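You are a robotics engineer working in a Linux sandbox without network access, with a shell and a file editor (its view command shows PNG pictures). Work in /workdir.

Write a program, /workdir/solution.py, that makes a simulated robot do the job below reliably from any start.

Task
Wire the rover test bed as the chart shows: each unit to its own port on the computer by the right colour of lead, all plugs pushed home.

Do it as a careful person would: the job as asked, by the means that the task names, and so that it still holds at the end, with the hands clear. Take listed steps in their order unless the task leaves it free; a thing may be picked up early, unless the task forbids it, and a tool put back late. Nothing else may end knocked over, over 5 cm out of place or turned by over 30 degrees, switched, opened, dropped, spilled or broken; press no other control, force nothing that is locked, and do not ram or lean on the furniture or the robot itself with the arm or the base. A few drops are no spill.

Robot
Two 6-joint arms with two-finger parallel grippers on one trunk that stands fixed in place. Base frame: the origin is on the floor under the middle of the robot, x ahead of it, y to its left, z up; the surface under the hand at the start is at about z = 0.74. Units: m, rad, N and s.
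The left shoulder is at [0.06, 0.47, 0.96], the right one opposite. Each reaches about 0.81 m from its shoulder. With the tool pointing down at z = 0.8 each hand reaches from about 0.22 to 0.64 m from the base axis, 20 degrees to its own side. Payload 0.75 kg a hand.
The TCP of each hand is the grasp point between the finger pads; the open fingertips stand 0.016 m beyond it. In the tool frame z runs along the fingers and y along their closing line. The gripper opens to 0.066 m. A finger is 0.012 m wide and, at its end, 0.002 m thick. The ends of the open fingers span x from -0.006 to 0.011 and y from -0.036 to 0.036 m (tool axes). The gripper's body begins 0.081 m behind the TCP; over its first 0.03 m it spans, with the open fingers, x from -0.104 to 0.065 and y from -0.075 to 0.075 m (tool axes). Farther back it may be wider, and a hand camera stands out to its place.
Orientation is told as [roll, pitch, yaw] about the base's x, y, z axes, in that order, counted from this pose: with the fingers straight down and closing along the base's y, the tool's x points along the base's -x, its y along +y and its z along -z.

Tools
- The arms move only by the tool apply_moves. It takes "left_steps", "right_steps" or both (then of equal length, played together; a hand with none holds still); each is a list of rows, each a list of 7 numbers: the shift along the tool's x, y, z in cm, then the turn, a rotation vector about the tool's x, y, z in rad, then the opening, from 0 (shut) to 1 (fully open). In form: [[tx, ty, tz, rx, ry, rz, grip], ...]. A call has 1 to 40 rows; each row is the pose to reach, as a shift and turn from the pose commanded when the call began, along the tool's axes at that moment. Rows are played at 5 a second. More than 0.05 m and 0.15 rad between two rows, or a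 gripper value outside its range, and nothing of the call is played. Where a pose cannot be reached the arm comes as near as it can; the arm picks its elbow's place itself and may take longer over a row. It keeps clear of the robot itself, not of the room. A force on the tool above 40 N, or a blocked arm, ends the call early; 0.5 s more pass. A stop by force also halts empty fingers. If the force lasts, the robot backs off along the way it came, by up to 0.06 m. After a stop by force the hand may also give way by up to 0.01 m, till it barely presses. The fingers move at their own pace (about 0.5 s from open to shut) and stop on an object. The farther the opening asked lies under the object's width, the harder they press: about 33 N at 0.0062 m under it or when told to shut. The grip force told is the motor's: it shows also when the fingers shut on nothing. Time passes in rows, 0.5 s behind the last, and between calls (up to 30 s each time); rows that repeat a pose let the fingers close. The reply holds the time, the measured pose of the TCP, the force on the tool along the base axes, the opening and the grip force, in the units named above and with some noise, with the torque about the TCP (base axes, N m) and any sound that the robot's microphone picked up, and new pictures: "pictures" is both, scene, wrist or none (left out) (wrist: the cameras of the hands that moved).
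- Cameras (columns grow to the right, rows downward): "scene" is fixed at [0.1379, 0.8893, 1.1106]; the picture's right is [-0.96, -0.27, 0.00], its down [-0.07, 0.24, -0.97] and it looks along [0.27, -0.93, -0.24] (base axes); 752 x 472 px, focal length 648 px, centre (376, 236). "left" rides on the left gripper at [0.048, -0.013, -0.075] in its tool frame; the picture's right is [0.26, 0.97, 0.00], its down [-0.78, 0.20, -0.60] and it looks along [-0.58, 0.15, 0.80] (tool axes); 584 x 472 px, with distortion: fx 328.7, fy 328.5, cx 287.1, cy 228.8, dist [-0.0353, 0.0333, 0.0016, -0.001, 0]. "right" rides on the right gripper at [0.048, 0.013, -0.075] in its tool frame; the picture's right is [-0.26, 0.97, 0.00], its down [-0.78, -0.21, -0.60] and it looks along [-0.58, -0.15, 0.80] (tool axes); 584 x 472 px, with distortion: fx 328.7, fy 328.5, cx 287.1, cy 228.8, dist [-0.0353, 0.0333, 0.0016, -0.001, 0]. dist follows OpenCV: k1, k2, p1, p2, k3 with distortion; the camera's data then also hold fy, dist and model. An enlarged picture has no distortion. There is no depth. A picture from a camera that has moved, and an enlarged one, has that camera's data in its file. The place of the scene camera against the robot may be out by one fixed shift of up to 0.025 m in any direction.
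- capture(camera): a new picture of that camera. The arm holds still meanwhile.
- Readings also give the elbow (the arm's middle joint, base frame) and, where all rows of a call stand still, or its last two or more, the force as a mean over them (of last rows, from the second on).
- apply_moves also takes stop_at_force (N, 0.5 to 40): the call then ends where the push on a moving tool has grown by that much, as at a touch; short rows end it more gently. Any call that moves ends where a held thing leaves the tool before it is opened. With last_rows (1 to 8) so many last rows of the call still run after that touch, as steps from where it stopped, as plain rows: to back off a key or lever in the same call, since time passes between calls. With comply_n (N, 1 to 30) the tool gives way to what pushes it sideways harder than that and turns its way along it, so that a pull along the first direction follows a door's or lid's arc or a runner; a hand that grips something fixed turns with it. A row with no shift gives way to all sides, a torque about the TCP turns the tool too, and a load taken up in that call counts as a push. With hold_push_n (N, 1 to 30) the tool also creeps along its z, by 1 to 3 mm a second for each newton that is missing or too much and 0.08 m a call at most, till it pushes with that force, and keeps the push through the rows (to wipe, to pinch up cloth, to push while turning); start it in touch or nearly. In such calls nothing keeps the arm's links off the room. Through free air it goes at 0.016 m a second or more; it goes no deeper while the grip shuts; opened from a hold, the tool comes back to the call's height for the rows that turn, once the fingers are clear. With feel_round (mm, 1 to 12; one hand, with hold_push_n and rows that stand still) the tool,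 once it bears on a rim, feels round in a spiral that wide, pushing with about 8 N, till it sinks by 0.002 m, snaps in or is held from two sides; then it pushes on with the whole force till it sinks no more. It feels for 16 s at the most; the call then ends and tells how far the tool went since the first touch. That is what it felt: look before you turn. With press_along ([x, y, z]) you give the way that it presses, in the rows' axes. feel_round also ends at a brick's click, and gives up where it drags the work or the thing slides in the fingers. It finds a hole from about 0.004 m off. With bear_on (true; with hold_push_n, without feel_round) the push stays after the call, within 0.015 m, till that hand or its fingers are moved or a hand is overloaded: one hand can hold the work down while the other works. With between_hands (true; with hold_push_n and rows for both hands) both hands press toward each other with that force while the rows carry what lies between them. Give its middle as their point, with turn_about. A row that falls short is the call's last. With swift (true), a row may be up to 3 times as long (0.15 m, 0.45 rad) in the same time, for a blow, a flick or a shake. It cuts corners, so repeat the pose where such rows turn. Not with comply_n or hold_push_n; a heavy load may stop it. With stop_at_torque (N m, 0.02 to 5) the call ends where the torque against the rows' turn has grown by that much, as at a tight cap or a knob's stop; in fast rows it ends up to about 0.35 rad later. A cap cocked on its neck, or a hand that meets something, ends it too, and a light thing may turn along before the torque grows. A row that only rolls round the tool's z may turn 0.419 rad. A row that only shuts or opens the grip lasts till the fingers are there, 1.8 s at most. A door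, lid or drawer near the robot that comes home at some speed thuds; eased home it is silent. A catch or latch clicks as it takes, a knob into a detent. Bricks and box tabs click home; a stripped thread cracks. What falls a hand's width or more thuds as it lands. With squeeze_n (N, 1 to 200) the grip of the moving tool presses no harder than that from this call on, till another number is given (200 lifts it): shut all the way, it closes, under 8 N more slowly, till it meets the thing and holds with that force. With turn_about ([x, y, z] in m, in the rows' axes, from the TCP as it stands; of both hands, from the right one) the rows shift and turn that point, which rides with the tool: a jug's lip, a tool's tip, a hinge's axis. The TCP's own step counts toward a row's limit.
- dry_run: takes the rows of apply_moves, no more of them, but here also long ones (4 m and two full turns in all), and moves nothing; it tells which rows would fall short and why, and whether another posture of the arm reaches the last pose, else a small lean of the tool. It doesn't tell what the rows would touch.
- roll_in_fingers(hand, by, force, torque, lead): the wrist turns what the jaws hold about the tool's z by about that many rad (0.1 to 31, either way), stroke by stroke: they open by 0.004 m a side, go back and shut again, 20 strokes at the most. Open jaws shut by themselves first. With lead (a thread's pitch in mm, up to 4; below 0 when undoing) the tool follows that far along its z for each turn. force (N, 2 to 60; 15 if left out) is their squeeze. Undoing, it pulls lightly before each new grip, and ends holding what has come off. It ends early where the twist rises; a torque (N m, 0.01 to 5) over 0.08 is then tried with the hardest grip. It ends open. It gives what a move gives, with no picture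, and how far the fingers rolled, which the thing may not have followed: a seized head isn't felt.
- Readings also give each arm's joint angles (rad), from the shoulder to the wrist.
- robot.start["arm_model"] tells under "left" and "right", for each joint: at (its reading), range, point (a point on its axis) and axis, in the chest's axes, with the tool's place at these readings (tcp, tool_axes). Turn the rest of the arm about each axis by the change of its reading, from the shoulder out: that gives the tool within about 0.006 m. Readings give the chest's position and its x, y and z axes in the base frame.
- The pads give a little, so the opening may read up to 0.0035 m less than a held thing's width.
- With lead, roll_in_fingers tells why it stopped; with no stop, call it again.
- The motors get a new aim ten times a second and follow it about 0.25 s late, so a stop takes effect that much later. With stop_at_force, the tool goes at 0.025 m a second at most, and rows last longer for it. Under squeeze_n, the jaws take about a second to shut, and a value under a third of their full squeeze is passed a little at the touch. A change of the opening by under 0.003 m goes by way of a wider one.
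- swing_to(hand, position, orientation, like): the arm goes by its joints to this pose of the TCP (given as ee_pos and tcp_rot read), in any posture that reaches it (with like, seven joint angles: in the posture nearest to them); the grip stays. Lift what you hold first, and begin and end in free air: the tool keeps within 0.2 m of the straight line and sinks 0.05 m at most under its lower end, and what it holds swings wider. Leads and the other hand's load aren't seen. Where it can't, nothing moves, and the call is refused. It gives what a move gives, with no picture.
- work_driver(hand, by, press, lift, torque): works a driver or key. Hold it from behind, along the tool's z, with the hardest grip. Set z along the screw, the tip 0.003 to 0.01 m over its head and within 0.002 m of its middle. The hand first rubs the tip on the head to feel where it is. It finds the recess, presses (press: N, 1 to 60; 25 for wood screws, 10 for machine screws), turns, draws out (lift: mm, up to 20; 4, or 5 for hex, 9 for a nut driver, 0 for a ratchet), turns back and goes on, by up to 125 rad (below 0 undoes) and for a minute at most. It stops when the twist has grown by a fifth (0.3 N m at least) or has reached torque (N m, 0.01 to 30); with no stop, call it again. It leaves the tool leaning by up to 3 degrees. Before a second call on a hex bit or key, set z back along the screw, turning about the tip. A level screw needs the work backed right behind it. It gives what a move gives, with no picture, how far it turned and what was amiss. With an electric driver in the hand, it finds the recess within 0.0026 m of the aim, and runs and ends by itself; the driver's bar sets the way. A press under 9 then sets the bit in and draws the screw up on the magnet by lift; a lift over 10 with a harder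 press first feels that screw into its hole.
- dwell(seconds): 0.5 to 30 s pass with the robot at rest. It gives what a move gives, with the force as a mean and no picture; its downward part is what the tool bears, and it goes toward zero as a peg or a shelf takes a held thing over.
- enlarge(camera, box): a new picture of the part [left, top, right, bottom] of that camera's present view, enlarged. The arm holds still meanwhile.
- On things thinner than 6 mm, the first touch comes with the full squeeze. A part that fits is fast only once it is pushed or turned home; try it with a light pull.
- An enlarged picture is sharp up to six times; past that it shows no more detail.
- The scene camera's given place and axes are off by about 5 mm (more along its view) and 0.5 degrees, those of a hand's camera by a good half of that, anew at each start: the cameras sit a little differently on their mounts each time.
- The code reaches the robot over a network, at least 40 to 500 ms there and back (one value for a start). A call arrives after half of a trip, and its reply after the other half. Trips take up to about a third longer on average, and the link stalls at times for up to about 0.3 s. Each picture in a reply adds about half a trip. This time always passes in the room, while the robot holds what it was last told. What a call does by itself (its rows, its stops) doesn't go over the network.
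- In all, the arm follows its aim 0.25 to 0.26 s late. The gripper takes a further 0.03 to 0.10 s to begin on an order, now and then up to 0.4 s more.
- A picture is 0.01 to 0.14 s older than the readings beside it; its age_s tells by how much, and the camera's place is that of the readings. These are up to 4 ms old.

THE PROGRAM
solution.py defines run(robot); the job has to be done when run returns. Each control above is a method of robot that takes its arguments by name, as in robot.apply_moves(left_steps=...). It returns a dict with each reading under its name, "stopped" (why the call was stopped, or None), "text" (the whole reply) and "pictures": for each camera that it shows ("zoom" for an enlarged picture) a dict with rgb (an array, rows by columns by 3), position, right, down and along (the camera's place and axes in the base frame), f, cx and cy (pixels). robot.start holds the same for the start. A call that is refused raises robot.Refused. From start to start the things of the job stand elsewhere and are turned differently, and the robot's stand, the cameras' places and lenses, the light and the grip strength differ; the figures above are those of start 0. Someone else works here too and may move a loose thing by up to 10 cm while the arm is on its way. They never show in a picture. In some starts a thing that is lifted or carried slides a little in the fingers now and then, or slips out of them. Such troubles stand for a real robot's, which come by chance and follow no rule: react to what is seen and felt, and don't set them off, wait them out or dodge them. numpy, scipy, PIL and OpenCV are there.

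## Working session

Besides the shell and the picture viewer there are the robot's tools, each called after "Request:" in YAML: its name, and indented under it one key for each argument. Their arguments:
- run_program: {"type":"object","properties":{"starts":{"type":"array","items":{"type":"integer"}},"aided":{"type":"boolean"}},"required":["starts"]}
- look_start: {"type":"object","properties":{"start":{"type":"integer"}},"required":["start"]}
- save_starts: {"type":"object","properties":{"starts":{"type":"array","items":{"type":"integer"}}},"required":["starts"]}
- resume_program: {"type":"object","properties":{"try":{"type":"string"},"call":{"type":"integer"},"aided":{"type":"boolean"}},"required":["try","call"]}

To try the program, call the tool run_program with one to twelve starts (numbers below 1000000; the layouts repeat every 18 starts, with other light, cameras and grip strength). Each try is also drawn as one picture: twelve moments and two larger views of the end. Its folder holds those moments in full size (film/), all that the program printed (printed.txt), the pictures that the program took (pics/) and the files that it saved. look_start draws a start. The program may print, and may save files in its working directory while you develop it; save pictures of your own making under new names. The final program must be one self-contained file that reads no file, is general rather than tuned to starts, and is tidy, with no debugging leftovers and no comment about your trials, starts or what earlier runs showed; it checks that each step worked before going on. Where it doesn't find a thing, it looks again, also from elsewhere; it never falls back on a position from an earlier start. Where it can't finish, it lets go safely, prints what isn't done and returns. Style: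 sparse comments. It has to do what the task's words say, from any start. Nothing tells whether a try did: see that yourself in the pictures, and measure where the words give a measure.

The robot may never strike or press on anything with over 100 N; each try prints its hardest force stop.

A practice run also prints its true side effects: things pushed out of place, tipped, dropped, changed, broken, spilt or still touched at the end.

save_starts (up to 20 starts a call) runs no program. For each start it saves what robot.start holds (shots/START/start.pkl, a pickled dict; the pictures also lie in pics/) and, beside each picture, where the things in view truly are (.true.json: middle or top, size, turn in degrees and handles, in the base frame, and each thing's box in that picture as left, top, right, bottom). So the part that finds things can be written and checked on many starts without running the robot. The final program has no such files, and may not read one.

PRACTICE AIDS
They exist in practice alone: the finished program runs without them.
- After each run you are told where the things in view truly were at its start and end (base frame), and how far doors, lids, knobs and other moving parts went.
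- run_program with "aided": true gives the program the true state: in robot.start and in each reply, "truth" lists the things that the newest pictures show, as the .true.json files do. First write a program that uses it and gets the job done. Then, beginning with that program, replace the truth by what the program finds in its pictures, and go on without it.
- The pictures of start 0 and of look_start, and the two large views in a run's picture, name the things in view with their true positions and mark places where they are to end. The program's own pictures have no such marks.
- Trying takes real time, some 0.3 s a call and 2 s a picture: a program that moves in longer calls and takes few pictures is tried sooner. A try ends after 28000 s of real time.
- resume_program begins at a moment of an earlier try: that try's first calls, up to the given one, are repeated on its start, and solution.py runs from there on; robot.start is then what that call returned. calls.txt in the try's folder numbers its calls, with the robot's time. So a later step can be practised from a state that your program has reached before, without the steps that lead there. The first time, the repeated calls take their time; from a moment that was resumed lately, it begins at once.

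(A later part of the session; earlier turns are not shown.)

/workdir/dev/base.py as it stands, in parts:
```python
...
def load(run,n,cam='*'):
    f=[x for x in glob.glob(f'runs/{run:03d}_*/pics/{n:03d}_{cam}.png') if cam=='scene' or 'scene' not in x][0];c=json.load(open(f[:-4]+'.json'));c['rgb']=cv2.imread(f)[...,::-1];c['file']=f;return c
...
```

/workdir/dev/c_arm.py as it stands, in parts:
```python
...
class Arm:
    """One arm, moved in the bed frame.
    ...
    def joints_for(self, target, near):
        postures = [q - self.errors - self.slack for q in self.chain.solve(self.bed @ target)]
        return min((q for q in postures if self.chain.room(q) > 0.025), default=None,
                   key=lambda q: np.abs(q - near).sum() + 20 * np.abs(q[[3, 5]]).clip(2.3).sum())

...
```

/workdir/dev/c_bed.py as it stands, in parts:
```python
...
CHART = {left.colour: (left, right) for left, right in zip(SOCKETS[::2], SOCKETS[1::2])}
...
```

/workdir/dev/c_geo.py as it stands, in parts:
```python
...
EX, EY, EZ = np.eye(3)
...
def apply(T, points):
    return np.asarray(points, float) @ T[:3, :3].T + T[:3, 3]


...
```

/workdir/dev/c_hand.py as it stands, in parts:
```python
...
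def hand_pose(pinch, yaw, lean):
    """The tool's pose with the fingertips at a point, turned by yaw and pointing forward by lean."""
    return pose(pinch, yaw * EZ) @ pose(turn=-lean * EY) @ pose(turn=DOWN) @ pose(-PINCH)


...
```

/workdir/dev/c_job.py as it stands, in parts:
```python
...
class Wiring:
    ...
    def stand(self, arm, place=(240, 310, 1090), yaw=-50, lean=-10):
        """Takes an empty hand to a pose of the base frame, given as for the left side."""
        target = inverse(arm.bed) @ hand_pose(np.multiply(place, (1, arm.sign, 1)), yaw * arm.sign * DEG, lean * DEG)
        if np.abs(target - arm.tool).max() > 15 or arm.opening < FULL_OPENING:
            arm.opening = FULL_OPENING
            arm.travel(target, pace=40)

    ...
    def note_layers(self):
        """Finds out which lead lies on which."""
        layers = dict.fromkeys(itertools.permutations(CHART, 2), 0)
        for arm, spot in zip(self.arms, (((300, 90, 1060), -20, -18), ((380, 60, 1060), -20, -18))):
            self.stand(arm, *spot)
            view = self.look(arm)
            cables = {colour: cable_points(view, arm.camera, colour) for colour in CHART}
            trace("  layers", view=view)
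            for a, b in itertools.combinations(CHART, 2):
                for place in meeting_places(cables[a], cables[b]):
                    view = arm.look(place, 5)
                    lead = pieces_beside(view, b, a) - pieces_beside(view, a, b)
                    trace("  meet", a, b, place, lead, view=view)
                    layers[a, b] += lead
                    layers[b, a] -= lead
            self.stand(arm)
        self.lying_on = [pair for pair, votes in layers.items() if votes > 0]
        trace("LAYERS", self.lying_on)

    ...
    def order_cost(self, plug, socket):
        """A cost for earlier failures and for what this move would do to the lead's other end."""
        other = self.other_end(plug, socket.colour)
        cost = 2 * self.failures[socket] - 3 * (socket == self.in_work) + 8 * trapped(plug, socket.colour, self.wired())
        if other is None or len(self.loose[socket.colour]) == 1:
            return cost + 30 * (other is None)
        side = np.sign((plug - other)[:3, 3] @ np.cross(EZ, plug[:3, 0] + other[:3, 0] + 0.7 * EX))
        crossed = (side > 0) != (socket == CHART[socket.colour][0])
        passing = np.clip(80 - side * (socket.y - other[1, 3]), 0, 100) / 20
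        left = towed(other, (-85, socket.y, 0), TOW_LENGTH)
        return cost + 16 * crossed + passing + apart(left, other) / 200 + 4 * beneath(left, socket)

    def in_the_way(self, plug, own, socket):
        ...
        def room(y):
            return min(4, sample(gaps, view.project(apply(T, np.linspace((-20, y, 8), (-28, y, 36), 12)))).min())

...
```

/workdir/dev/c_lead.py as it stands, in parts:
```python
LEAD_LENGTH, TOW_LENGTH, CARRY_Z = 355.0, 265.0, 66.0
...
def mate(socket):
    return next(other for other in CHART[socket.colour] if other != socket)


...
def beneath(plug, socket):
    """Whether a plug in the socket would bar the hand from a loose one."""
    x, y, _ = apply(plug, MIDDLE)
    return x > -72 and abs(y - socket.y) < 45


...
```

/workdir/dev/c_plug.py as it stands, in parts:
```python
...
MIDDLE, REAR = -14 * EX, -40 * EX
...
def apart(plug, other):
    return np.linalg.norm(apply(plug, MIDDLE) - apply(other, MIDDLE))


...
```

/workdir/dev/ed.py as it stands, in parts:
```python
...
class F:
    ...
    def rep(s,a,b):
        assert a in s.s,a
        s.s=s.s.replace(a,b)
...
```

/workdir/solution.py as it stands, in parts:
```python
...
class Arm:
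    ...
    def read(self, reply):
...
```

```bash
cd /workdir; cat dev/c_arm.py dev/c_lead.py; cat dev/x6.py; cat dev/b.sh
```

```text
JOINTS = [0, 1, 3, 4, 5, 6]


class Chain:
    """Kinematics of one arm in the base frame."""

    def __init__(self, model, chest):
        points = np.array(model["point"])[JOINTS] * 1000
        upper = points[2] - points[1]
        self.limits = np.array(model["range"])[JOINTS]
        mirror = -np.sign(model["axis"][0][2])
        self.signs = np.array([mirror, 1, 1, mirror, 1, mirror])
        self.shoulder = points[1] + chest
        self.upper, self.fore = np.linalg.norm(upper), np.linalg.norm(points[4] - points[2])
        self.hand = np.linalg.norm(np.array(model["tcp"]) * 1000 - points[4])
        self.bend = np.arctan2(upper @ np.cross(model["axis"][1], EZ), upper[2]) - model["at"][1]

    def forward(self, q):
        R, place, axes, points = np.eye(3), self.shoulder, [], []
        angles = q * self.signs + (0, self.bend, -self.bend, 0, 0, 0)
        for axis, angle, link in zip((-EZ, EY, EY, -EZ, EY, -EZ), angles, (0, self.upper, self.fore, 0, self.hand, 0)):
            axes.append(R @ axis)
            points.append(place)
            R = R @ cv2.Rodrigues(axis * angle)[0]
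            place = place + link * R[:, 2]
        return pose(place, R), np.c_[np.cross(axes, place - points), axes].T * self.signs

    def solve(self, target):
        """The elbow-up postures for a pose, without regard to the joints' limits."""
        x, y, z = apply(target, -self.hand * EZ) - self.shoulder
        cosine = (x * x + y * y + z * z - self.upper ** 2 - self.fore ** 2) / (2 * self.upper * self.fore)
        waist, elbow = np.arctan2(y, x), np.arccos(np.clip(cosine, -1, 1))
        shoulder = np.arctan2(np.hypot(x, y), z) - np.arctan2(np.sin(elbow), self.upper / self.fore + np.cos(elbow))
        R = pose(turn=-(shoulder + elbow) * EY) @ pose(turn=-waist * EZ) @ target
        wrists = [(-np.arctan2(s * R[1, 2], s * R[0, 2]), s * np.arccos(np.clip(R[2, 2], -1, 1)),
                   -np.arctan2(s * R[2, 1], -s * R[2, 0])) for s in (1, -1)]
        return [self.signs * (-waist, shoulder - self.bend, elbow + self.bend, *wrist) for wrist in wrists]

    def room(self, q):
        """How far a posture is from a joint's limit or from a stretched elbow."""
        left = np.minimum(q - self.limits[:, 0], self.limits[:, 1] - q) * (1, 1, 1, 0.25, 1, 0.25)
        return min(left.min(), (q[2] - self.bend - 0.2) / 3)

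    def place(self, position, q):
        """Brings the tool to a position by the first three joints."""
        q = q.copy()
        for _ in range(8):
            T, J = self.forward(q)
            J = J[:3, :3]
            q[:3] += np.linalg.solve(J.T @ J + 100 * np.eye(3), J.T @ (position - T[:3, 3]))
        return q


class Trouble(Exception):
    """A step did not work."""


class Arm:
    """One arm, moved in the bed frame.

    A Kalman filter holds the bed's pose, the joints' fixed errors and their passing slack. Each joint
    trails its aim by lag + band in the direction of its travel; both are learnt and made up for.
    """

    SLACK = np.array([0.15, 0.15, 0.2, 0.8, 0.5, 0.8]) * DEG
    STIFFNESS = np.array([70, 260, 190, 27, 72, 20]) * 1000.0  # N mm per rad
    STAND = (-300, -700, 0), (182, 700, 833)

    def __init__(self, robot, side):
        self.robot, self.side, self.sign = robot, side, 1 if side == "left" else -1
        self.chain = Chain(robot.start["arm_model"][side], np.array(robot.start["chest position"]) * 1000)
        self.heard = ""
        self.read(robot.start)
        self.aim, self.aim_q = self.chain.forward(self.q)[0], self.q.copy()
        self.opening, self.held, self.obstacles = FULL_OPENING, None, []
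        picture = robot.start["pictures"][side]
        self.lens = View(picture)
        axes = Rotation.from_matrix(np.array([picture[key] for key in ("right", "down", "along")]).T).as_matrix()
        self.mount = inverse(self.aim) @ pose(np.array(picture["position"]) * 1000, axes)
        self.friction = np.c_[np.zeros(6), (0.0055, 0.011, 0.007, 0.0025, 0.002, 0.0045)]
        self.friction_doubt = np.array([np.diag([0.01, 0.2 * band]) ** 2 for band in self.friction[:, 1]])
        self.bed, self.errors, self.slack = np.eye(4), np.zeros(6), np.zeros(6)
        self.doubt = np.diag(np.r_[40, 40, 8, 0.004, 0.004, 0.1, np.array([1, 1, 1, 2, 2, 2]) * DEG, self.SLACK] ** 2)

    def read(self, reply):
        self.reply = reply
        self.heard += str(reply.get("heard", ""))
        self.width = reply[self.side + "_grip_width"] * 1000
        self.force = np.array(reply[self.side + "_contact_force"])
        q = np.array(reply[self.side + "_joint angles"])[JOINTS]
        T, J = self.chain.forward(q)
        turn = Rotation.from_euler("xyz", reply[self.side + "_tcp_rot"]).as_matrix() @ DOWN
        error = np.r_[np.array(reply[self.side + "_ee_pos"]) * 1000 - T[:3, 3], rotvec(turn @ T[:3, :3].T)]
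        W = weights(0.1, 0.1, 0.1, 0.002, 0.002, 0.002)
        self.q = q + np.linalg.solve(J.T @ W @ J + np.eye(6) / 0.0007 ** 2, J.T @ W @ error)

    def tool_at(self, q):
        return inverse(self.bed) @ self.chain.forward(q + self.errors + self.slack)[0]

    @property
    def tool(self):
        return self.tool_at(self.q)

    @property
    def camera(self):
        return self.tool @ self.mount

    def joints_for(self, target, near):
        postures = [q - self.errors - self.slack for q in self.chain.solve(self.bed @ target)]
        return min((q for q in postures if self.chain.room(q) > 0.025), default=None,
                   key=lambda q: np.abs(q - near).sum() + 20 * np.abs(q[[3, 5]]).clip(2.3).sum())

    def clearance(self, tool, width, held=None):
        points = hand_points(width)
        if held is not None:
            points = np.vstack([points, apply(held, corners((-28, -8, -7), (8, 8, 7)))])
        points = apply(tool, points)
        gaps = [box_distance(apply(self.bed, points), *self.STAND).min()]
        if self.obstacles:
            gaps.append(box_distance(points[:, None], *np.swapaxes(self.obstacles, 0, 1)).min())
        return min(gaps)

    def strain(self, tool, width=PICK_OPENING):
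        """The cost of working at a pose: 0 where it is easy, infinite where it is barred."""
        q = self.joints_for(tool, np.zeros(6))
        room = -1 if q is None else self.chain.room(q)
        if room < 0.045 or self.clearance(tool, width) < 1:
            return np.inf
        return (max(0, 0.13 - room) / 0.06) ** 2 + (max(0, 0.4 - abs(q[4])) / 0.15) ** 2

    def bed_jacobian(self):
        T, J = self.chain.forward(self.q + self.errors + self.slack)
        J[:3] += np.cross(J[3:].T, self.bed[:3, 3] - T[:3, 3]).T
        J = -np.kron(np.eye(2), self.bed[:3, :3].T) @ J
        return np.c_[np.eye(6), J, J]

    def expect_bed(self):
        """The bed's pose in the camera frame and how firmly that is known."""
        H = self.bed_jacobian()
        return inverse(self.camera), np.linalg.inv(H @ self.doubt @ H.T + np.diag([0.1] * 3 + [1e-6] * 3))

    def learn_bed(self, fit):
        H = self.bed_jacobian()
        noise = np.linalg.inv(fit.information / 8 + weights(300, 300, 300, 1, 1, 1))
        gain = self.doubt @ H.T @ np.linalg.inv(H @ self.doubt @ H.T + noise)
        bed, errors, slack, step = self.bed, self.errors, self.slack, np.zeros(18)
        for _ in range(3):
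            step = gain @ (offset(self.camera @ fit.pose) + H @ step)
            self.bed, self.errors, self.slack = moved(bed, step), errors + step[6:12], slack + step[12:]
        kept = np.eye(18) - gain @ H
        doubt = kept @ self.doubt @ kept.T + gain @ noise @ gain.T
        self.doubt = (doubt + doubt.T) / 2
        self.loosen(0.01)

    def loosen(self, share):
        keep = np.r_[np.ones(12), 1 - share * np.ones(6)]
        self.slack = self.slack * keep[12:]
        self.doubt = self.doubt * np.outer(keep, keep)
        self.doubt[12:, 12:] += np.diag((1 - keep[12:] ** 2) * self.SLACK ** 2)

    def learn_friction(self, travel, way, run):
        for j, P in enumerate(self.friction_doubt):
            P[0, 0] += (0.0002 + 0.004 * np.abs(travel)[:3].sum()) ** 2
            h = np.array([1, way[j]])
            miss = self.aim_q[j] - self.q[j] - h @ self.friction[j]
            if way[j] and (run[j] > 0.004 or travel[j] * way[j] > 0.0005 or miss * way[j] > 0):
                gain = P @ h / (h @ P @ h + (0.0015 + 0.02 * min(run[j], 0.1)) ** 2)
                self.friction[j] += gain * np.clip(miss, -0.03, 0.03)
                P -= np.outer(gain, h @ P)
        self.friction[:, 1] = np.clip(self.friction[:, 1], 0, 0.03)

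    def aim_here(self):
        self.aim, self.aim_q, self.friction[:, 0] = self.chain.forward(self.q)[0], self.q, 0
        self.friction_doubt[:, 0, 0] += 0.015 ** 2

    def play(self, aims):
        """Sends joint aims as rows; tells whether all of them were reached."""
        before, whole = self.q, True
        for first in range(0, len(aims), 40):
            poses = [self.chain.forward(q)[0] for q in aims[first:first + 40]]
            grip = self.opening / FULL_OPENING
            rows = [(offset(inverse(self.aim) @ T) / (10, 10, 10, 1, 1, 1)).tolist() + [grip] for T in poses]
            try:
                self.read(self.robot.apply_moves(**{self.side + "_steps": rows}, pictures="none"))
                self.aim, whole = poses[-1], not self.reply["stopped"] and "short by" not in self.reply["text"]
            except self.robot.Refused as refusal:
                print(f"A move was refused: {refusal}")
                whole = False
            if not whole:
                trace("STOP", len(rows), self.reply["stopped"], [l for l in self.reply["text"].split("\n") if "short by" in l], self.q.round(2).tolist(), aims[-1].round(2).tolist())
                self.aim_here()
                break
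        self.aim_q = min(self.chain.solve(self.aim), key=lambda q: np.abs(wrap(q - self.q)).sum())
        self.aim_q = self.q + wrap(self.aim_q - self.q)
        travel = np.abs(self.q - before)
        self.loosen(1 - np.exp(-travel / 0.3 - travel.sum() / 2))
        return whole

    def follow(self, path, touching=False, load=0.0):
        """Runs along joint readings, aiming ahead of each joint by what its friction holds back."""
        lag, band = self.friction.T
        aims, before, way, run = [self.aim_q], self.q, np.zeros(6), np.zeros(6)
        for last, q in zip([before] + path, path):
            now = np.where(np.abs(q - last) > 0.00025, np.sign(q - last), way)
            way, run = now, np.where(now == way, run, 0) + np.abs(q - last)
            aim = q + lag + way * band + load
            gap = offset(inverse(self.chain.forward(aims[-1])[0]) @ self.chain.forward(aim)[0])
            n = 1 + int(max(np.linalg.norm(gap[:3]) / 45, np.linalg.norm(gap[3:]) / 0.135))
            aims += list(np.linspace(aims[-1], aim, n + 1)[1:])
        if not self.play(aims[1:] + aims[-1:]):
            raise Trouble("the arm was stopped on its way")
        if not touching:
            self.learn_friction(self.q - before, way, run)

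    def route(self, targets, pace):
        path, known = [self.q], self.errors + self.slack
        for target in targets:
            start, goal = path[-1], self.joints_for(target, path[-1])
            if goal is None:
                raise Trouble("a pose is out of reach")
            a, b = (self.chain.forward(q + known)[0][:3, 3] for q in (start, goal))
            n = 1 + int(max(np.linalg.norm(b - a) / pace, np.abs(goal - start).max() / 0.12))
            for t in np.arange(1, n + 1) / n:
                path.append(self.chain.place(a + t * (b - a), start + t * (goal - start) + known) - known)
        return path[1:]

    def go(self, *targets, pace=8.0, touching=False):
        self.follow(self.route(targets, pace), touching)

    def press(self, target, point, force):
        """Aims past a pose in such a way that a point of the tool pushes along the bed's x and not sideways."""
        T, J = self.chain.forward(self.q)
        push = force * self.bed[:3, 0]
        torques = J.T @ np.r_[push, np.cross(T[:3, :3] @ point, push)]
        self.follow(self.route([target], 4), True, torques / self.STIFFNESS)

    def travel(self, target, pace=32.0, lifts=(0, 25, 60, 120)):
        """Goes to a pose by the first of these ways that keeps clear of the bed."""
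        ends, load = (self.tool, target), (max(self.width, self.opening), self.held)
        wanted = min(10, *(self.clearance(T, *load) - 1 for T in ends))
        for lift in lifts:
            stops = [pose((-0.4 * lift, 0, lift)) @ T for T in ends if lift and T[2, 3] < 200]
            path = self.route([T for T in stops if self.joints_for(T, self.q) is not None] + [target], pace)
            if all(self.chain.room(q) > 0.01 and self.clearance(self.tool_at(q), *load) >= wanted for q in path):
                return self.follow(self.swing_over(path))
        raise Trouble("there is no clear way")

    def swing_over(self, path):
        """Rows do not lead through a straight wrist: does a path up to just past that and gives the rest."""
        bends = np.array([q[4] for q in path]) * np.sign(self.q[4])
        if bends.min() > -0.03:
            return path
        first, last = np.argmax(bends < 0.05), np.argmax(bends <= max(-0.05, bends.min()))
        if first:
            self.follow(path[:first])
        q = path[last] + self.friction[:, 0]
        T = self.chain.forward(q)[0]
        turn = Rotation.from_matrix(T[:3, :3] @ DOWN).as_euler("xyz")
        self.read(self.robot.swing_to(hand=self.side, position=(T[:3, 3] / 1000).tolist(), orientation=turn.tolist(),
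                                      like=np.insert(q, 2, 0).tolist()))
        trace("  swing", (self.q - q) * 1000, self.tool[:3, 3], self.reply["stopped"], self.width)
        if self.reply["stopped"]:
            self.aim_here()
            raise Trouble("the arm was stopped on its way")
        self.aim, self.aim_q = T, q
        return self.swing_over(path[last:])

    def settle(self, target, point, within, tries):
        """Corrects till a point of the tool lies where the target puts it."""
        for _ in range(tries):
            if (np.abs(apply(self.tool, point) - apply(target, point)) < within).all():
                break
            self.go(target, pace=4)

    def set_opening(self, opening):
        self.opening = opening
        self.play([self.aim_q])

    def look(self, at=None, zoom=1.0):
        """A picture of the whole view, or enlarged about a point of the bed frame."""
        if at is None:
            view = View(self.robot.capture(camera=self.side)["pictures"][self.side])
        else:
            half = self.lens.size / zoom / 2
            middle = np.clip(self.lens.project(apply(inverse(self.camera), at)), half, self.lens.size - half)
            box = np.r_[middle - half, middle + half].round().astype(int).tolist()
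            view = View(self.robot.enlarge(camera=self.side, box=box)["pictures"]["zoom"])
        return self.mask_fingers(view)

    def shows(self, points, tool):
        return self.mask_fingers(self.lens).shows(apply(inverse(tool @ self.mount), points)).all()

    def mask_fingers(self, view):
        view.free[:] = 1
        for side, part in itertools.product((1, -1), (FINGER, KNUCKLE)):
            cover(view, view.free, apply(inverse(self.mount), on_finger(part, side, self.width)), 1.0)
        return view


LEAD_LENGTH, TOW_LENGTH, CARRY_Z = 355.0, 265.0, 66.0


def seat(socket, x=0.0):
    return pose((x, socket.y, SOCKET_Z))


def mate(socket):
    return next(other for other in CHART[socket.colour] if other != socket)


def side_of(colour):
    return np.sign(sum(socket.y for socket in CHART[colour]))


def is_wide(colour):
    left, right = CHART[colour]
    return left.y - right.y > 0.5 * LEAD_LENGTH


def squared(plug, twist=0.0):
    """The plug's pose once level fingers, turned against it by twist, have shut on it."""
    left = unit(np.cross(EZ, plug[:3, 0]))
    return turned(pose(plug[:3, 3], np.c_[plug[:3, 0], left, np.cross(plug[:3, 0], left)]), twist * EZ)


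def gripping(plug, lean, place=(-15, 0, 1)):
    return plug @ hand_pose(place, 0, lean)


def opening_for(twist):
    return PICK_OPENING + 26 * abs(twist)


def backed_off(tool, distance=55):
    return tool @ pose(-distance * EZ)


def lifted(plug):
    return pose((CARRY_Z - plug[2, 3]) * EZ) @ plug @ pose(-15 * EX)


def beneath(plug, socket):
    """Whether a plug in the socket would bar the hand from a loose one."""
    x, y, _ = apply(plug, MIDDLE)
    return x > -72 and abs(y - socket.y) < 45


def depth_in_loop(plug, colour):
    """How far a loose plug lies inside the loop that a lead makes once it is wired."""
    left, right = (apply(seat(socket), REAR)[:2] for socket in CHART[colour])
    reach, t = np.sqrt((LEAD_LENGTH ** 2 - (left - right)[1] ** 2) / 5), np.linspace(0, 1, 30)[:, None]
    loop = left + (3 - 2 * t) * t * t * (right - left) - 4 * t * (1 - t) * (reach, 0)
    loop = np.vstack([left + (200, 0), loop, right + (200, 0)]).astype(np.float32)
    return cv2.pointPolygonTest(loop, apply(plug, MIDDLE)[:2].tolist(), True)


def trapped(plug, colour, wired):
    """Whether the plug would have to be lifted through a wired lead's loop and carried to the other side."""
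    return any(side_of(other) != side_of(colour) and depth_in_loop(plug, other) > -12 for other in wired)


def cover_cost(plug, colour, wired):
    """A cost for a loose plug that lies under wired leads or inside their loops."""
    depths = {other: depth_in_loop(plug, other) for other in wired if other != colour}
    return sum((depth > -12) + np.clip(3 - abs(depth) / 14, 0, 2) + 10 * trapped(plug, colour, [other])
               for other, depth in depths.items())


def depth_in_bend(points, cable):
    """How far each point lies inside the bend of a lead as it is seen."""
    if len(cable) < 3:
        return np.full(len(points), -np.inf)
    hull = cv2.convexHull(cable[:, :2].astype(np.float32))
    return np.array([cv2.pointPolygonTest(hull, (float(x), float(y)), True) for x, y, _ in points])


def towed(plug, point, length):
    """Where a plug comes to lie when its cable, held that far behind it, is carried to a point."""
    way = (point - apply(plug, REAR)) * (1, 1, 0)
    drag = max(0, np.linalg.norm(way) - length)
    turn = 0.8 * wrap(np.arctan2(-way[1], -way[0]) - heading(plug)) * (1 - np.exp(-drag / 30))
    return pose(apply(plug, REAR) + drag * unit(way), (heading(plug) + turn) * EZ) @ pose(-REAR)


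def resting_yaw(middle, other, socket):
    """The way that its springy cable turns the plug for a socket when it is laid at that place."""
    x, y, _ = middle - apply(other, MIDDLE)
    splay = np.interp(np.hypot(x, y), (0, 130, 245, 300, 380), (-25, 0, 21, 40, 90))
    return wrap(np.arctan2(y, x) + (splay - 90) * DEG * (1 if socket == CHART[socket.colour][0] else -1))


def along_cable(points, plug):
    """Follows the cable from a plug; gives a pose on it for every 10 mm."""
    tree, place, yaw, poses = KDTree(points[:, :2]), apply(plug, REAR)[:2], heading(plug), []
    turns = np.arange(-30, 31, 5) * DEG
    while len(poses) < 22:
        ways = -np.c_[np.cos(yaw + turns), np.sin(yaw + turns)]
        gaps = tree.query(place + ways[:, None] * np.arange(6, 31, 6)[:, None], 4)[0]
        misses = gaps.mean(2).clip(None, 10).mean(1) + np.abs(turns) / 2
        if misses.min() > 9.5:
            break
        place, yaw = place + 10 * ways[misses.argmin()], yaw + turns[misses.argmin()]
        poses.append(lying((*place, 4), yaw))
    return poses




def run(robot):
    job = Wiring(robot)
    job.prepare(); job.note_layers(); job.survey(); job.search()
    print(job.lying_on)
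    pickle.dump((job.loose, job.cables, job.lying_on, [(a.bed, a.errors, a.mount) for a in job.arms]), open("state.pkl", "wb"))
    on, job.lying_on = job.lying_on, []
    print({c: round(float(v), 1) for c, v in job.lead_costs().items()})
    job.lying_on = on
    print({c: round(float(v), 1) for c, v in job.lead_costs().items()})
cd /workdir/dev; cat c_geo.py c_view.py c_dbg.py c_bed.py c_hand.py c_arm.py c_loc.py c_plug.py c_lead.py "$@" > ../solution.py
```

```bash
cd /workdir/dev; cat > /tmp/e1.py <<'E'
import sys; sys.path.insert(0,'.')
from ed import F
with F('c_job.py') as f:
    f.rep("""        for arm, spot in zip(self.arms, (((300, 90, 1060), -20, -18), ((380, 60, 1060), -20, -18))):
            self.stand(arm, *spot)
""","""        for arm, spot in zip(self.arms, (((300, 90, 1060), -20, -18), ((330, 60, 1060), -20, 0))):
            self.stand(arm, *spot)
""")
E
python3 /tmp/e1.py; cat c_geo.py c_view.py c_dbg.py c_bed.py c_hand.py c_arm.py c_loc.py c_plug.py c_lead.py c_job.py > /tmp/sol.py
cat > /tmp/r1.py <<'E'
import sys,pickle,glob; sys.path.insert(0,'/tmp')
import sol, numpy as np
class R: pass
for p in sorted(glob.glob('/workdir/shots/*/start.pkl'))[:4]:
    r=R(); r.start=pickle.load(open(p,'rb'))
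    for side,spot in (("left",((300, 90, 1060), -20, -18)),("right",((330, 60, 1060), -20, 0)),("right",((300, 90, 1060), -20, -18))):
        a=sol.Arm(r,side)
        T=sol.hand_pose(np.multiply(spot[0],(1,a.sign,1)),spot[1]*a.sign*sol.DEG,spot[2]*sol.DEG)
        q=a.joints_for(T,a.q)
        print(p[-14:],side,None if q is None else round(a.chain.room(q),3))
E
python3 /tmp/r1.py; sed -n '/^def meeting_places/,$p' c_plug.py; sh lg.sh 038 160 | head -60
```

```text
ts/0/start.pkl left 0.07
ts/0/start.pkl right 0.11
ts/0/start.pkl right 0.07
ts/1/start.pkl left 0.068
ts/1/start.pkl right 0.109
ts/1/start.pkl right 0.068
s/10/start.pkl left 0.07
s/10/start.pkl right 0.11
s/10/start.pkl right 0.07
s/11/start.pkl left 0.069
s/11/start.pkl right 0.11
s/11/start.pkl right 0.069
def meeting_places(cable, other):
    """A point for each stretch where two leads cross or touch."""
    places = []
    for point in cable[KDTree(other).query(cable)[0] < 7]:
        if all(np.linalg.norm(point - place) > 35 for place in places):
            places.append(point)
    return places


def pieces_beside(view, colour, other):
    """How many pieces of a lead's picture border on another lead; the lower of two is cut into more."""
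    own, beside = ((view.tint(lead) * view.free > 0.4).astype(np.uint8) for lead in (colour, other))
    _, labels, sizes, _ = cv2.connectedComponentsWithStats(cv2.morphologyEx(own, cv2.MORPH_OPEN, disc(3)))
    beside = cv2.dilate(cv2.morphologyEx(beside, cv2.MORPH_OPEN, disc(5)), disc(15))
    return sum(label > 0 and sizes[label, cv2.CC_STAT_AREA] > 150 for label in np.unique(labels[beside > 0]))

grep: runs/038/log.txt: No such file or directory
```

```bash
cd /workdir; ls runs | tail -40 | tr '\n' ' '; ls runs/*/state.pkl; cat dev/lg.sh; cat dev/ov.py; cat dev/c_dbg.py
```

```text
035_start87 035_start90 035_start93 035_start99 036_start105 036_start107 036_start108 036_start111 036_start117 036_start152 036_start83 036_start85 036_start86 036_start88 036_start94 036_start97 037_start115 037_start126 037_start129 037_start135 037_start144 037_start147 037_start152 037_start170 037_start188 037_start97 038_start0 038_start8 038_start9 039_start1 039_start12 039_start14 039_start15 039_start16 039_start17 039_start3 039_start4 039_start5 039_start6 039_start7 runs/038_start0/state.pkl
runs/038_start8/state.pkl
runs/038_start9/state.pkl
grep -v -e "  bed .* $" -e " push " -e settled -e again -e " held " -e "fingers [lr]" -e "first [lr]" runs/$1/log.txt | sed 's/np.float64//g; s/  */ /g' | cut -c1-${2:-170}
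# top-down montage of the stand views of a run: ov.py run first count [ncols]
import sys,glob,json,cv2,numpy as np
run=sys.argv[1];a,n=int(sys.argv[2]),int(sys.argv[3]);nc=int(sys.argv[4]) if len(sys.argv)>4 else 3
V={}
for f in sorted(glob.glob(f'runs/{run}/pics/*.json'),key=lambda f:int(f.split('/')[-1].split('_')[0])):
    k,side=f.split('/')[-1][:-5].split('_')[:2]
    if side not in('left','right') or int(k)==0:continue
    j=json.load(open(f))
    if j['position'][2]>1.13 and abs(abs(j['position'][1])-.33)<.05:V[int(k)]=(side,j,f[:-5]+'.png')
pairs=[(k,V[k],V[k+1]) for k in V if k+1 in V and V[k][0]=='left']
T={int(l.split()[0]):l.split()[1] for l in open(f'runs/{run}/calls.txt') if l[0].isdigit()}
X,Y=np.mgrid[.58:.2:-.0015,.52:-.42:-.0015]
P=np.dstack([X,Y,0*X+.747]);ims=[]
print(len(pairs))
for k,*two in pairs[a:a+n]:
    out=[]
    for side,j,f in two:
        R=np.array([j['right'],j['down'],j['along']]);c=(P-j['position'])@R.T
        px=(c[...,:2]/c[...,2:]*j['f']+[j['cx'],j['cy']]).astype('f4')
        out.append(cv2.remap(cv2.imread(f),px,None,cv2.INTER_CUBIC))
    m=[cv2.morphologyEx((o.max(2)<60).astype('u1'),cv2.MORPH_CLOSE,np.ones((25,25))) for o in out]
    useR=((Y<.05)&(m[1]==0))|(m[0]>0)
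    im=np.where(useR[...,None],out[1],out[0]).copy()
    cv2.putText(im,f'{k} {T.get(k)}s',(3,14),0,.5,(255,0,255),1);ims.append(im)
while len(ims)%nc:ims.append(0*ims[0])
cv2.imwrite('view/m.png',np.vstack([np.hstack(ims[i:i+nc]) for i in range(0,len(ims),nc)]))
import pickle, os
np.set_printoptions(precision=1, suppress=True, linewidth=200)
COUNT = [0]
U = np.array([1, 1, 1, DEG, DEG, DEG])
LOG = []
RESUMED = False
def brief(p):
    return f'({p[0,3]:.0f},{p[1,3]:.0f},{heading(p)/DEG:.0f})'
def fmt(a):
    return f"{a:.2f}" if isinstance(a, (float, np.floating)) else str(a)
def trace(*a, view=None, fits=(), data=None):
    tag = ""
    if view is not None:
        COUNT[0] += 1
        tag = f"#{COUNT[0]}"
        os.makedirs("dbg", exist_ok=True)
        im = (255 * (view.rgb[..., ::-1].clip(0) / 255) ** .7).astype("u1").copy()
        im[view.free < .5] //= 2
        for f in fits:
            for x, m in zip(np.clip(view.project(apply(f.pose, f.outline[:, :3])), -999, 9999), f.matched):
                cv2.circle(im, tuple((x * 8).astype(int).tolist()), 8, (255, 255, 0) if m else (255, 0, 255), -1, 16, 3)
        cv2.imwrite(f"dbg/{COUNT[0]:03d}.jpg", im[::-1, ::-1], [1, 88])
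        if data is not None:
            pickle.dump(dict(data, poses=[f.pose for f in fits], raw=view.raw, free=np.packbits(view.free > .5)), open(f"dbg/{COUNT[0]:03d}.pkl", "wb"))
    print(tag, *[fmt(x) for x in a], file=open('log.txt', 'a'))
_init = View.__init__
def _new(self, picture):
    _init(self, picture)
    self.raw = dict(picture, rgb=cv2.imencode(".png", np.ascontiguousarray(picture["rgb"]))[1])
View.__init__ = _new
```

```bash
cd /workdir; sh dev/b.sh c_job.py x6.py; tail -5 solution.py
```

```text
    pickle.dump((job.loose, job.cables, job.lying_on, [(a.bed, a.errors, a.mount) for a in job.arms]), open("state.pkl", "wb"))
    on, job.lying_on = job.lying_on, []
    print({c: round(float(v), 1) for c, v in job.lead_costs().items()})
    job.lying_on = on
    print({c: round(float(v), 1) for c, v in job.lead_costs().items()})
```

Request:
run_program:
  starts: [1,3,4,6,7,12,15,16]
  aided: true

```text
start 1: the program ran to its end; ended at 47 s after 32 calls; force stops 0; side effects: none; picture: runs/040_start1/film.png
truly, at the start (base frame, m): blue lead middle [0.299, -0.107, 0.744]; blue plug middle [0.361, -0.003, 0.747], turned -61.0 degrees; blue plug middle [0.421, -0.119, 0.747], turned -65.0 degrees; red lead middle [0.305, 0.34, 0.743]; red plug middle [0.425, 0.344, 0.747], turned -121.0 degrees; red plug middle [0.358, 0.233, 0.747], turned -121.0 degrees; green lead middle [0.334, -0.118, 0.743]; green plug middle [0.441, -0.055, 0.747], turned -92.0 degrees; green plug middle [0.425, -0.187, 0.747], turned -88.0 degrees; yellow lead middle [0.334, 0.144, 0.743]; yellow plug middle [0.425, 0.23, 0.747], turned -83.0 degrees; yellow plug middle [0.44, 0.1, 0.747], turned -83.0 degrees
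truly, at the end (base frame, m): blue lead middle [0.299, -0.107, 0.744]; blue plug middle [0.361, -0.003, 0.747], turned -61.0 degrees; blue plug middle [0.421, -0.119, 0.747], turned -65.0 degrees; red lead middle [0.305, 0.34, 0.743]; red plug middle [0.425, 0.344, 0.747], turned -121.0 degrees; red plug middle [0.358, 0.233, 0.747], turned -121.0 degrees; green lead middle [0.334, -0.118, 0.743]; green plug middle [0.441, -0.055, 0.747], turned -92.0 degrees; green plug middle [0.425, -0.187, 0.747], turned -88.0 degrees; yellow lead middle [0.334, 0.144, 0.743]; yellow plug middle [0.425, 0.23, 0.747], turned -83.0 degrees; yellow plug middle [0.44, 0.1, 0.747], turned -83.0 degrees
[]
{'red': 44.7, 'blue': 37.0, 'yellow': 27.2, 'green': 29.0}
{'red': 44.7, 'blue': 37.0, 'yellow': 27.2, 'green': 29.0}

start 3: the program ran to its end; ended at 48 s after 30 calls; force stops 0; side effects: none; picture: runs/040_start3/film.png
truly, at the start (base frame, m): blue lead middle [0.357, 0.023, 0.743]; blue plug middle [0.455, 0.093, 0.747], turned -87.0 degrees; blue plug middle [0.462, -0.037, 0.747], turned -87.0 degrees; red lead middle [0.266, 0.374, 0.743]; red plug middle [0.344, 0.47, 0.747], turned -64.0 degrees; red plug middle [0.368, 0.365, 0.747], turned -57.0 degrees; green lead middle [0.25, -0.004, 0.742]; green plug middle [0.361, 0.04, 0.747], turned -102.0 degrees; green plug middle [0.335, -0.087, 0.747], turned -101.0 degrees; yellow lead middle [0.348, 0.252, 0.743]; yellow plug middle [0.461, 0.302, 0.747], turned -92.0 degrees; yellow plug middle [0.434, 0.179, 0.747], turned -96.0 degrees
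truly, at the end (base frame, m): blue lead middle [0.357, 0.023, 0.743]; blue plug middle [0.455, 0.093, 0.747], turned -87.0 degrees; blue plug middle [0.462, -0.037, 0.747], turned -87.0 degrees; red lead middle [0.266, 0.374, 0.743]; red plug middle [0.344, 0.47, 0.747], turned -64.0 degrees; red plug middle [0.368, 0.365, 0.747], turned -57.0 degrees; green lead middle [0.25, -0.004, 0.742]; green plug middle [0.361, 0.04, 0.747], turned -102.0 degrees; green plug middle [0.335, -0.087, 0.747], turned -101.0 degrees; yellow lead middle [0.348, 0.252, 0.743]; yellow plug middle [0.461, 0.302, 0.747], turned -92.0 degrees; yellow plug middle [0.434, 0.179, 0.747], turned -96.0 degrees
[('green', 'blue')]
{'red': 43.2, 'blue': 25.2, 'yellow': 27.7, 'green': 42.7}
{'red': 49.2, 'blue': 31.2, 'yellow': 33.7, 'green': 42.7}

start 4: the program ran to its end; ended at 63 s after 35 calls; force stops 0; side effects: none; picture: runs/040_start4/film.png
truly, at the start (base frame, m): blue lead middle [0.381, 0.017, 0.743]; blue plug middle [0.487, 0.074, 0.747], turned -94.0 degrees; blue plug middle [0.478, -0.056, 0.747], turned -94.0 degrees; red lead middle [0.345, 0.218, 0.743]; red plug middle [0.432, 0.299, 0.747], turned -80.0 degrees; red plug middle [0.455, 0.171, 0.747], turned -80.0 degrees; green lead middle [0.284, -0.148, 0.743]; green plug middle [0.325, -0.036, 0.747], turned -53.0 degrees; green plug middle [0.403, -0.141, 0.747], turned -53.0 degrees; yellow lead middle [0.277, 0.157, 0.744]; yellow plug middle [0.377, 0.224, 0.747], turned -89.0 degrees; yellow plug middle [0.378, 0.094, 0.747], turned -89.0 degrees
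truly, at the end (base frame, m): blue lead middle [0.381, 0.017, 0.743]; blue plug middle [0.487, 0.074, 0.747], turned -94.0 degrees; blue plug middle [0.478, -0.056, 0.747], turned -94.0 degrees; red lead middle [0.345, 0.218, 0.743]; red plug middle [0.432, 0.299, 0.747], turned -80.0 degrees; red plug middle [0.455, 0.171, 0.747], turned -80.0 degrees; green lead middle [0.284, -0.148, 0.743]; green plug middle [0.325, -0.036, 0.747], turned -53.0 degrees; green plug middle [0.403, -0.141, 0.747], turned -53.0 degrees; yellow lead middle [0.277, 0.157, 0.744]; yellow plug middle [0.377, 0.224, 0.747], turned -89.0 degrees; yellow plug middle [0.378, 0.094, 0.747], turned -89.0 degrees
[('yellow', 'red')]
{'red': 32.9, 'blue': 26.6, 'yellow': 28.2, 'green': 36.4}
{'red': 38.9, 'blue': 26.6, 'yellow': 28.2, 'green': 36.4}

start 6: the program ran to its end; ended at 53 s after 29 calls; force stops 0; side effects: none; picture: runs/040_start6/film.png
truly, at the start (base frame, m): blue lead middle [0.331, -0.073, 0.743]; blue plug middle [0.417, 0.011, 0.747], turned -79.0 degrees; blue plug middle [0.445, -0.116, 0.747], turned -78.0 degrees; red lead middle [0.343, 0.216, 0.743]; red plug middle [0.438, 0.289, 0.747], turned -85.0 degrees; red plug middle [0.448, 0.159, 0.747], turned -85.0 degrees; green lead middle [0.296, -0.23, 0.743]; green plug middle [0.408, -0.191, 0.747], turned -104.0 degrees; green plug middle [0.378, -0.317, 0.747], turned -104.0 degrees; yellow lead middle [0.279, -0.037, 0.744]; yellow plug middle [0.333, 0.063, 0.747], turned -64.0 degrees; yellow plug middle [0.4, -0.039, 0.747], turned -62.0 degrees; wiring chart middle [0.736, -0.052, 0.873], turned -80.0 degrees
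truly, at the end (base frame, m): blue lead middle [0.331, -0.073, 0.743]; blue plug middle [0.417, 0.011, 0.747], turned -79.0 degrees; blue plug middle [0.445, -0.116, 0.747], turned -78.0 degrees; red lead middle [0.343, 0.216, 0.743]; red plug middle [0.438, 0.289, 0.747], turned -85.0 degrees; red plug middle [0.448, 0.159, 0.747], turned -85.0 degrees; green lead middle [0.296, -0.23, 0.743]; green plug middle [0.408, -0.191, 0.747], turned -104.0 degrees; green plug middle [0.378, -0.317, 0.747], turned -104.0 degrees; yellow lead middle [0.279, -0.037, 0.744]; yellow plug middle [0.333, 0.063, 0.747], turned -64.0 degrees; yellow plug middle [0.4, -0.039, 0.747], turned -62.0 degrees
[('yellow', 'blue')]
{'red': 29.6, 'blue': 27.9, 'yellow': 25.1, 'green': 50.6}
{'red': 29.6, 'blue': 33.9, 'yellow': 25.1, 'green': 50.6}

start 7: the program ran to its end; ended at 59 s after 32 calls; force stops 0; side effects: none; picture: runs/040_start7/film.png
truly, at the start (base frame, m): blue lead middle [0.3, -0.064, 0.744]; blue plug middle [0.338, 0.06, 0.747], turned -48.0 degrees; blue plug middle [0.424, -0.069, 0.747], turned -57.0 degrees; red lead middle [0.364, 0.335, 0.743]; red plug middle [0.408, 0.446, 0.747], turned -54.0 degrees; red plug middle [0.483, 0.34, 0.747], turned -54.0 degrees; green lead middle [0.286, -0.067, 0.743]; green plug middle [0.399, -0.023, 0.747], turned -96.0 degrees; green plug middle [0.372, -0.148, 0.747], turned -101.0 degrees; yellow lead middle [0.346, 0.265, 0.744]; yellow plug middle [0.464, 0.279, 0.747], turned -117.0 degrees; yellow plug middle [0.408, 0.162, 0.747], turned -117.0 degrees
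truly, at the end (base frame, m): blue lead middle [0.3, -0.064, 0.744]; blue plug middle [0.338, 0.06, 0.747], turned -48.0 degrees; blue plug middle [0.424, -0.069, 0.747], turned -57.0 degrees; red lead middle [0.364, 0.335, 0.743]; red plug middle [0.408, 0.446, 0.747], turned -54.0 degrees; red plug middle [0.483, 0.34, 0.747], turned -54.0 degrees; green lead middle [0.286, -0.067, 0.743]; green plug middle [0.399, -0.023, 0.747], turned -96.0 degrees; green plug middle [0.372, -0.148, 0.747], turned -101.0 degrees; yellow lead middle [0.346, 0.265, 0.744]; yellow plug middle [0.464, 0.279, 0.747], turned -117.0 degrees; yellow plug middle [0.408, 0.162, 0.747], turned -117.0 degrees
[('blue', 'green'), ('yellow', 'red')]
{'red': 44.5, 'blue': 37.0, 'yellow': 26.5, 'green': 29.0}
{'red': 50.5, 'blue': 37.0, 'yellow': 26.5, 'green': 35.0}

start 12: the program ran to its end; ended at 54 s after 31 calls; force stops 0; side effects: none; picture: runs/040_start12/film.png
truly, at the start (base frame, m): blue lead middle [0.286, 0.058, 0.743]; blue plug middle [0.407, 0.052, 0.747], turned -125.0 degrees; blue plug middle [0.332, -0.054, 0.747], turned -125.0 degrees; red lead middle [0.349, 0.38, 0.743]; red plug middle [0.461, 0.422, 0.747], turned -102.0 degrees; red plug middle [0.434, 0.295, 0.747], turned -102.0 degrees; green lead middle [0.343, -0.132, 0.743]; green plug middle [0.459, -0.087, 0.747], turned -105.0 degrees; green plug middle [0.424, -0.213, 0.747], turned -105.0 degrees; yellow lead middle [0.259, 0.174, 0.744]; yellow plug middle [0.35, 0.253, 0.747], turned -80.0 degrees; yellow plug middle [0.368, 0.123, 0.747], turned -84.0 degrees
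truly, at the end (base frame, m): blue lead middle [0.286, 0.058, 0.743]; blue plug middle [0.407, 0.052, 0.747], turned -125.0 degrees; blue plug middle [0.332, -0.054, 0.747], turned -125.0 degrees; red lead middle [0.349, 0.38, 0.743]; red plug middle [0.461, 0.422, 0.747], turned -102.0 degrees; red plug middle [0.434, 0.295, 0.747], turned -102.0 degrees; green lead middle [0.343, -0.132, 0.743]; green plug middle [0.459, -0.087, 0.747], turned -105.0 degrees; green plug middle [0.424, -0.213, 0.747], turned -105.0 degrees; yellow lead middle [0.259, 0.174, 0.744]; yellow plug middle [0.35, 0.253, 0.747], turned -80.0 degrees; yellow plug middle [0.368, 0.123, 0.747], turned -84.0 degrees
[('yellow', 'blue')]
{'red': 31.7, 'blue': 28.2, 'yellow': 30.0, 'green': 42.0}
{'red': 37.0, 'blue': 34.2, 'yellow': 30.0, 'green': 42.0}

start 15: the program ran to its end; ended at 56 s after 29 calls; force stops 0; side effects: none; picture: runs/040_start15/film.png
truly, at the start (base frame, m): blue lead middle [0.291, 0.05, 0.744]; blue plug middle [0.407, 0.085, 0.747], turned -106.0 degrees; blue plug middle [0.372, -0.04, 0.747], turned -105.0 degrees; red lead middle [0.404, 0.452, 0.743]; red plug middle [0.502, 0.521, 0.747], turned -88.0 degrees; red plug middle [0.506, 0.391, 0.747], turned -88.0 degrees; green lead middle [0.261, -0.057, 0.743]; green plug middle [0.349, 0.024, 0.747], turned -81.0 degrees; green plug middle [0.371, -0.105, 0.747], turned -81.0 degrees; yellow lead middle [0.348, 0.322, 0.743]; yellow plug middle [0.467, 0.331, 0.747], turned -119.0 degrees; yellow plug middle [0.404, 0.217, 0.747], turned -119.0 degrees
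truly, at the end (base frame, m): blue lead middle [0.291, 0.05, 0.744]; blue plug middle [0.407, 0.085, 0.747], turned -106.0 degrees; blue plug middle [0.372, -0.04, 0.747], turned -105.0 degrees; red lead middle [0.404, 0.452, 0.743]; red plug middle [0.502, 0.521, 0.747], turned -88.0 degrees; red plug middle [0.506, 0.391, 0.747], turned -88.0 degrees; green lead middle [0.261, -0.057, 0.743]; green plug middle [0.349, 0.024, 0.747], turned -81.0 degrees; green plug middle [0.371, -0.105, 0.747], turned -81.0 degrees; yellow lead middle [0.348, 0.322, 0.743]; yellow plug middle [0.467, 0.331, 0.747], turned -119.0 degrees; yellow plug middle [0.404, 0.217, 0.747], turned -119.0 degrees
[('blue', 'green')]
{'red': 45.8, 'blue': 37.0, 'yellow': 27.8, 'green': 31.2}
{'red': 45.8, 'blue': 37.0, 'yellow': 27.8, 'green': 37.2}

start 16: the program ran to its end; ended at 66 s after 43 calls; force stops 0; side effects: none; picture: runs/040_start16/film.png
truly, at the start (base frame, m): blue lead middle [0.364, -0.125, 0.743]; blue plug middle [0.472, -0.07, 0.747], turned -95.0 degrees; blue plug middle [0.459, -0.199, 0.747], turned -95.0 degrees; red lead middle [0.237, 0.111, 0.741]; red plug middle [0.312, 0.206, 0.747], turned -73.0 degrees; red plug middle [0.354, 0.073, 0.749], turned -76.0 degrees; green lead middle [0.342, -0.343, 0.743]; green plug middle [0.433, -0.265, 0.747], turned -83.0 degrees; green plug middle [0.45, -0.394, 0.747], turned -83.0 degrees; yellow lead middle [0.303, 0.004, 0.743]; yellow plug middle [0.419, 0.036, 0.747], turned -109.0 degrees; yellow plug middle [0.377, -0.087, 0.747], turned -107.0 degrees
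truly, at the end (base frame, m): blue lead middle [0.364, -0.125, 0.743]; blue plug middle [0.472, -0.07, 0.747], turned -95.0 degrees; blue plug middle [0.459, -0.199, 0.747], turned -95.0 degrees; red lead middle [0.237, 0.111, 0.741]; red plug middle [0.312, 0.206, 0.747], turned -73.0 degrees; red plug middle [0.354, 0.073, 0.749], turned -76.0 degrees; green lead middle [0.342, -0.343, 0.743]; green plug middle [0.433, -0.265, 0.747], turned -83.0 degrees; green plug middle [0.45, -0.394, 0.747], turned -83.0 degrees; yellow lead middle [0.303, 0.004, 0.743]; yellow plug middle [0.419, 0.036, 0.747], turned -109.0 degrees; yellow plug middle [0.377, -0.087, 0.747], turned -107.0 degrees
[('red', 'yellow'), ('yellow', 'blue')]
{'red': 29.5, 'blue': 30.0, 'yellow': 28.5, 'green': 52.0}
{'red': 31.0, 'blue': 38.5, 'yellow': 34.5, 'green': 54.5}
```

```bash
cd /workdir/dev; cat > /tmp/e2.py <<'E'
import sys; sys.path.insert(0,'.')
from ed import F
with F('c_job.py') as f:
    f.rep("""        if other is None or len(self.loose[socket.colour]) == 1:
            return cost + 30 * (other is None)
        side = np.sign((plug - other)[:3, 3] @ np.cross(EZ, plug[:3, 0] + other[:3, 0] + 0.7 * EX))
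        crossed = (side > 0) != (socket == CHART[socket.colour][0])
        passing = np.clip(80 - side * (socket.y - other[1, 3]), 0, 100) / 20
        left = towed(other, (-85, socket.y, 0), TOW_LENGTH)
        return cost + 16 * crossed + passing + apart(left, other) / 200 + 4 * beneath(left, socket)
""","""        if mate(socket) in self.plugged:
            return cost
        cable = self.cables[socket.colour]
        side = np.sign(leftness(plug, cable) - (0 if other is None else leftness(other, cable)))
        cost += 16 * ((side > 0) != (socket == CHART[socket.colour][0]))
        if other is None:
            return cost + 30
        passing = np.clip(80 - side * (socket.y - other[1, 3]), 0, 100) / 20
        left = towed(other, (-85, socket.y, 0), TOW_LENGTH)
        return cost + passing + apart(left, other) / 200 + 4 * beneath(left, socket)
""")
with F('c_lead.py') as f:
    f.rep("""def towed(""","""def leftness(plug, cable):
    \"\"\"How far a plug stands to the left of its cable's bend, seen mostly along the plug.\"\"\"
    bend = np.vstack([cable, apply(plug, REAR)]).mean(0)
    return (plug[:3, 3] - bend) @ np.cross(EZ, plug[:3, 0] + 0.35 * EX)


def towed(""")
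E
python3 /tmp/e2.py; cat c_geo.py c_view.py c_dbg.py c_bed.py c_hand.py c_arm.py c_loc.py c_plug.py c_lead.py c_job.py > /tmp/sol.py
cat > /tmp/r2.py <<'E'
import sys,pickle,glob; sys.path.insert(0,'/tmp')
import sol, numpy as np
for p in sorted(glob.glob('/workdir/runs/0*/state.pkl')):
    loose,cables,_,_=pickle.load(open(p,'rb'))
    print(p[14:26],*[f"{c[0]}"+" ".join(f"{q[1,3]:.0f}:{sol.leftness(q,cables[c]):.0f}" for q in loose[c])+" |" for c in loose])
E
python3 /tmp/r2.py; sed -n '/^def cable_points/,/^def [a-z]/p' c_plug.py
```

```text
038_start0/s r227:97 98:-78 | b-20:106 -145:-65 | y-67:-66 60:108 | g-235:-91 -110:85 |
038_start8/s r246:104 123:-68 | b-39:100 -163:-74 | y-67:-99 60:76 | g-111:57 -229:-117 |
038_start9/s r269:103 149:-76 | b-171:-85 -44:88 | y210:86 82:-88 | g-408:-89 -302:88 |
040_start1/s r195:-94 309:73 | b-141:-68 -27:101 | y201:116 72:-58 | g-213:-87 -86:90 |
040_start12/ r212:-79 342:94 | b-141:-107 -34:59 | y173:103 45:-71 | g-296:-91 -172:83 |
040_start15/ r394:81 261:-95 | b-173:-95 -52:75 | y79:-95 192:78 | g-105:93 -229:-77 |
040_start16/ r95:-84 229:101 | b-180:-111 -51:66 | y51:87 -72:-86 | g-372:-85 -241:89 |
040_start3/s r242:-65 347:82 | b-166:-85 -39:94 | y171:76 46:-88 | g-222:-106 -93:68 |
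040_start4/s r221:91 91:-83 | b-7:96 -136:-77 | y14:-90 143:85 | g-107:115 -211:-51 |
040_start6/s r260:94 128:-81 | b-18:89 -140:-83 | y39:106 -63:-51 | g-350:-109 -221:64 |
040_start7/s r375:102 270:-63 | b-140:-64 -13:131 | y193:72 74:-99 | g-230:-87 -105:83 |
def cable_points(view, camera, colour):
    """Where a lead covers the table, in the bed frame."""
    pixels = np.argwhere(view.tint(colour) * view.free > 0.4)[:, ::-1]
    rays = view.rays(pixels) @ camera[:3, :3].T
    rays = rays[rays[:, 2] < -0.2]
    points = camera[:3, 3] + rays * (4 - camera[2, 3]) / rays[:, 2:]
    points = np.unique((points[(points[:, 0] < -5) & (np.abs(points[:, 1]) < 600)] / 4).round(), axis=0) * 4
    return points[KDTree(points).query(points, 4)[0][:, -1] < 10]


def meeting_places(cable, other):
```

```bash
cd /workdir; sh dev/b.sh c_job.py; python3 -c "import ast;ast.parse(open('solution.py').read())"
```

```text
(no output)
```

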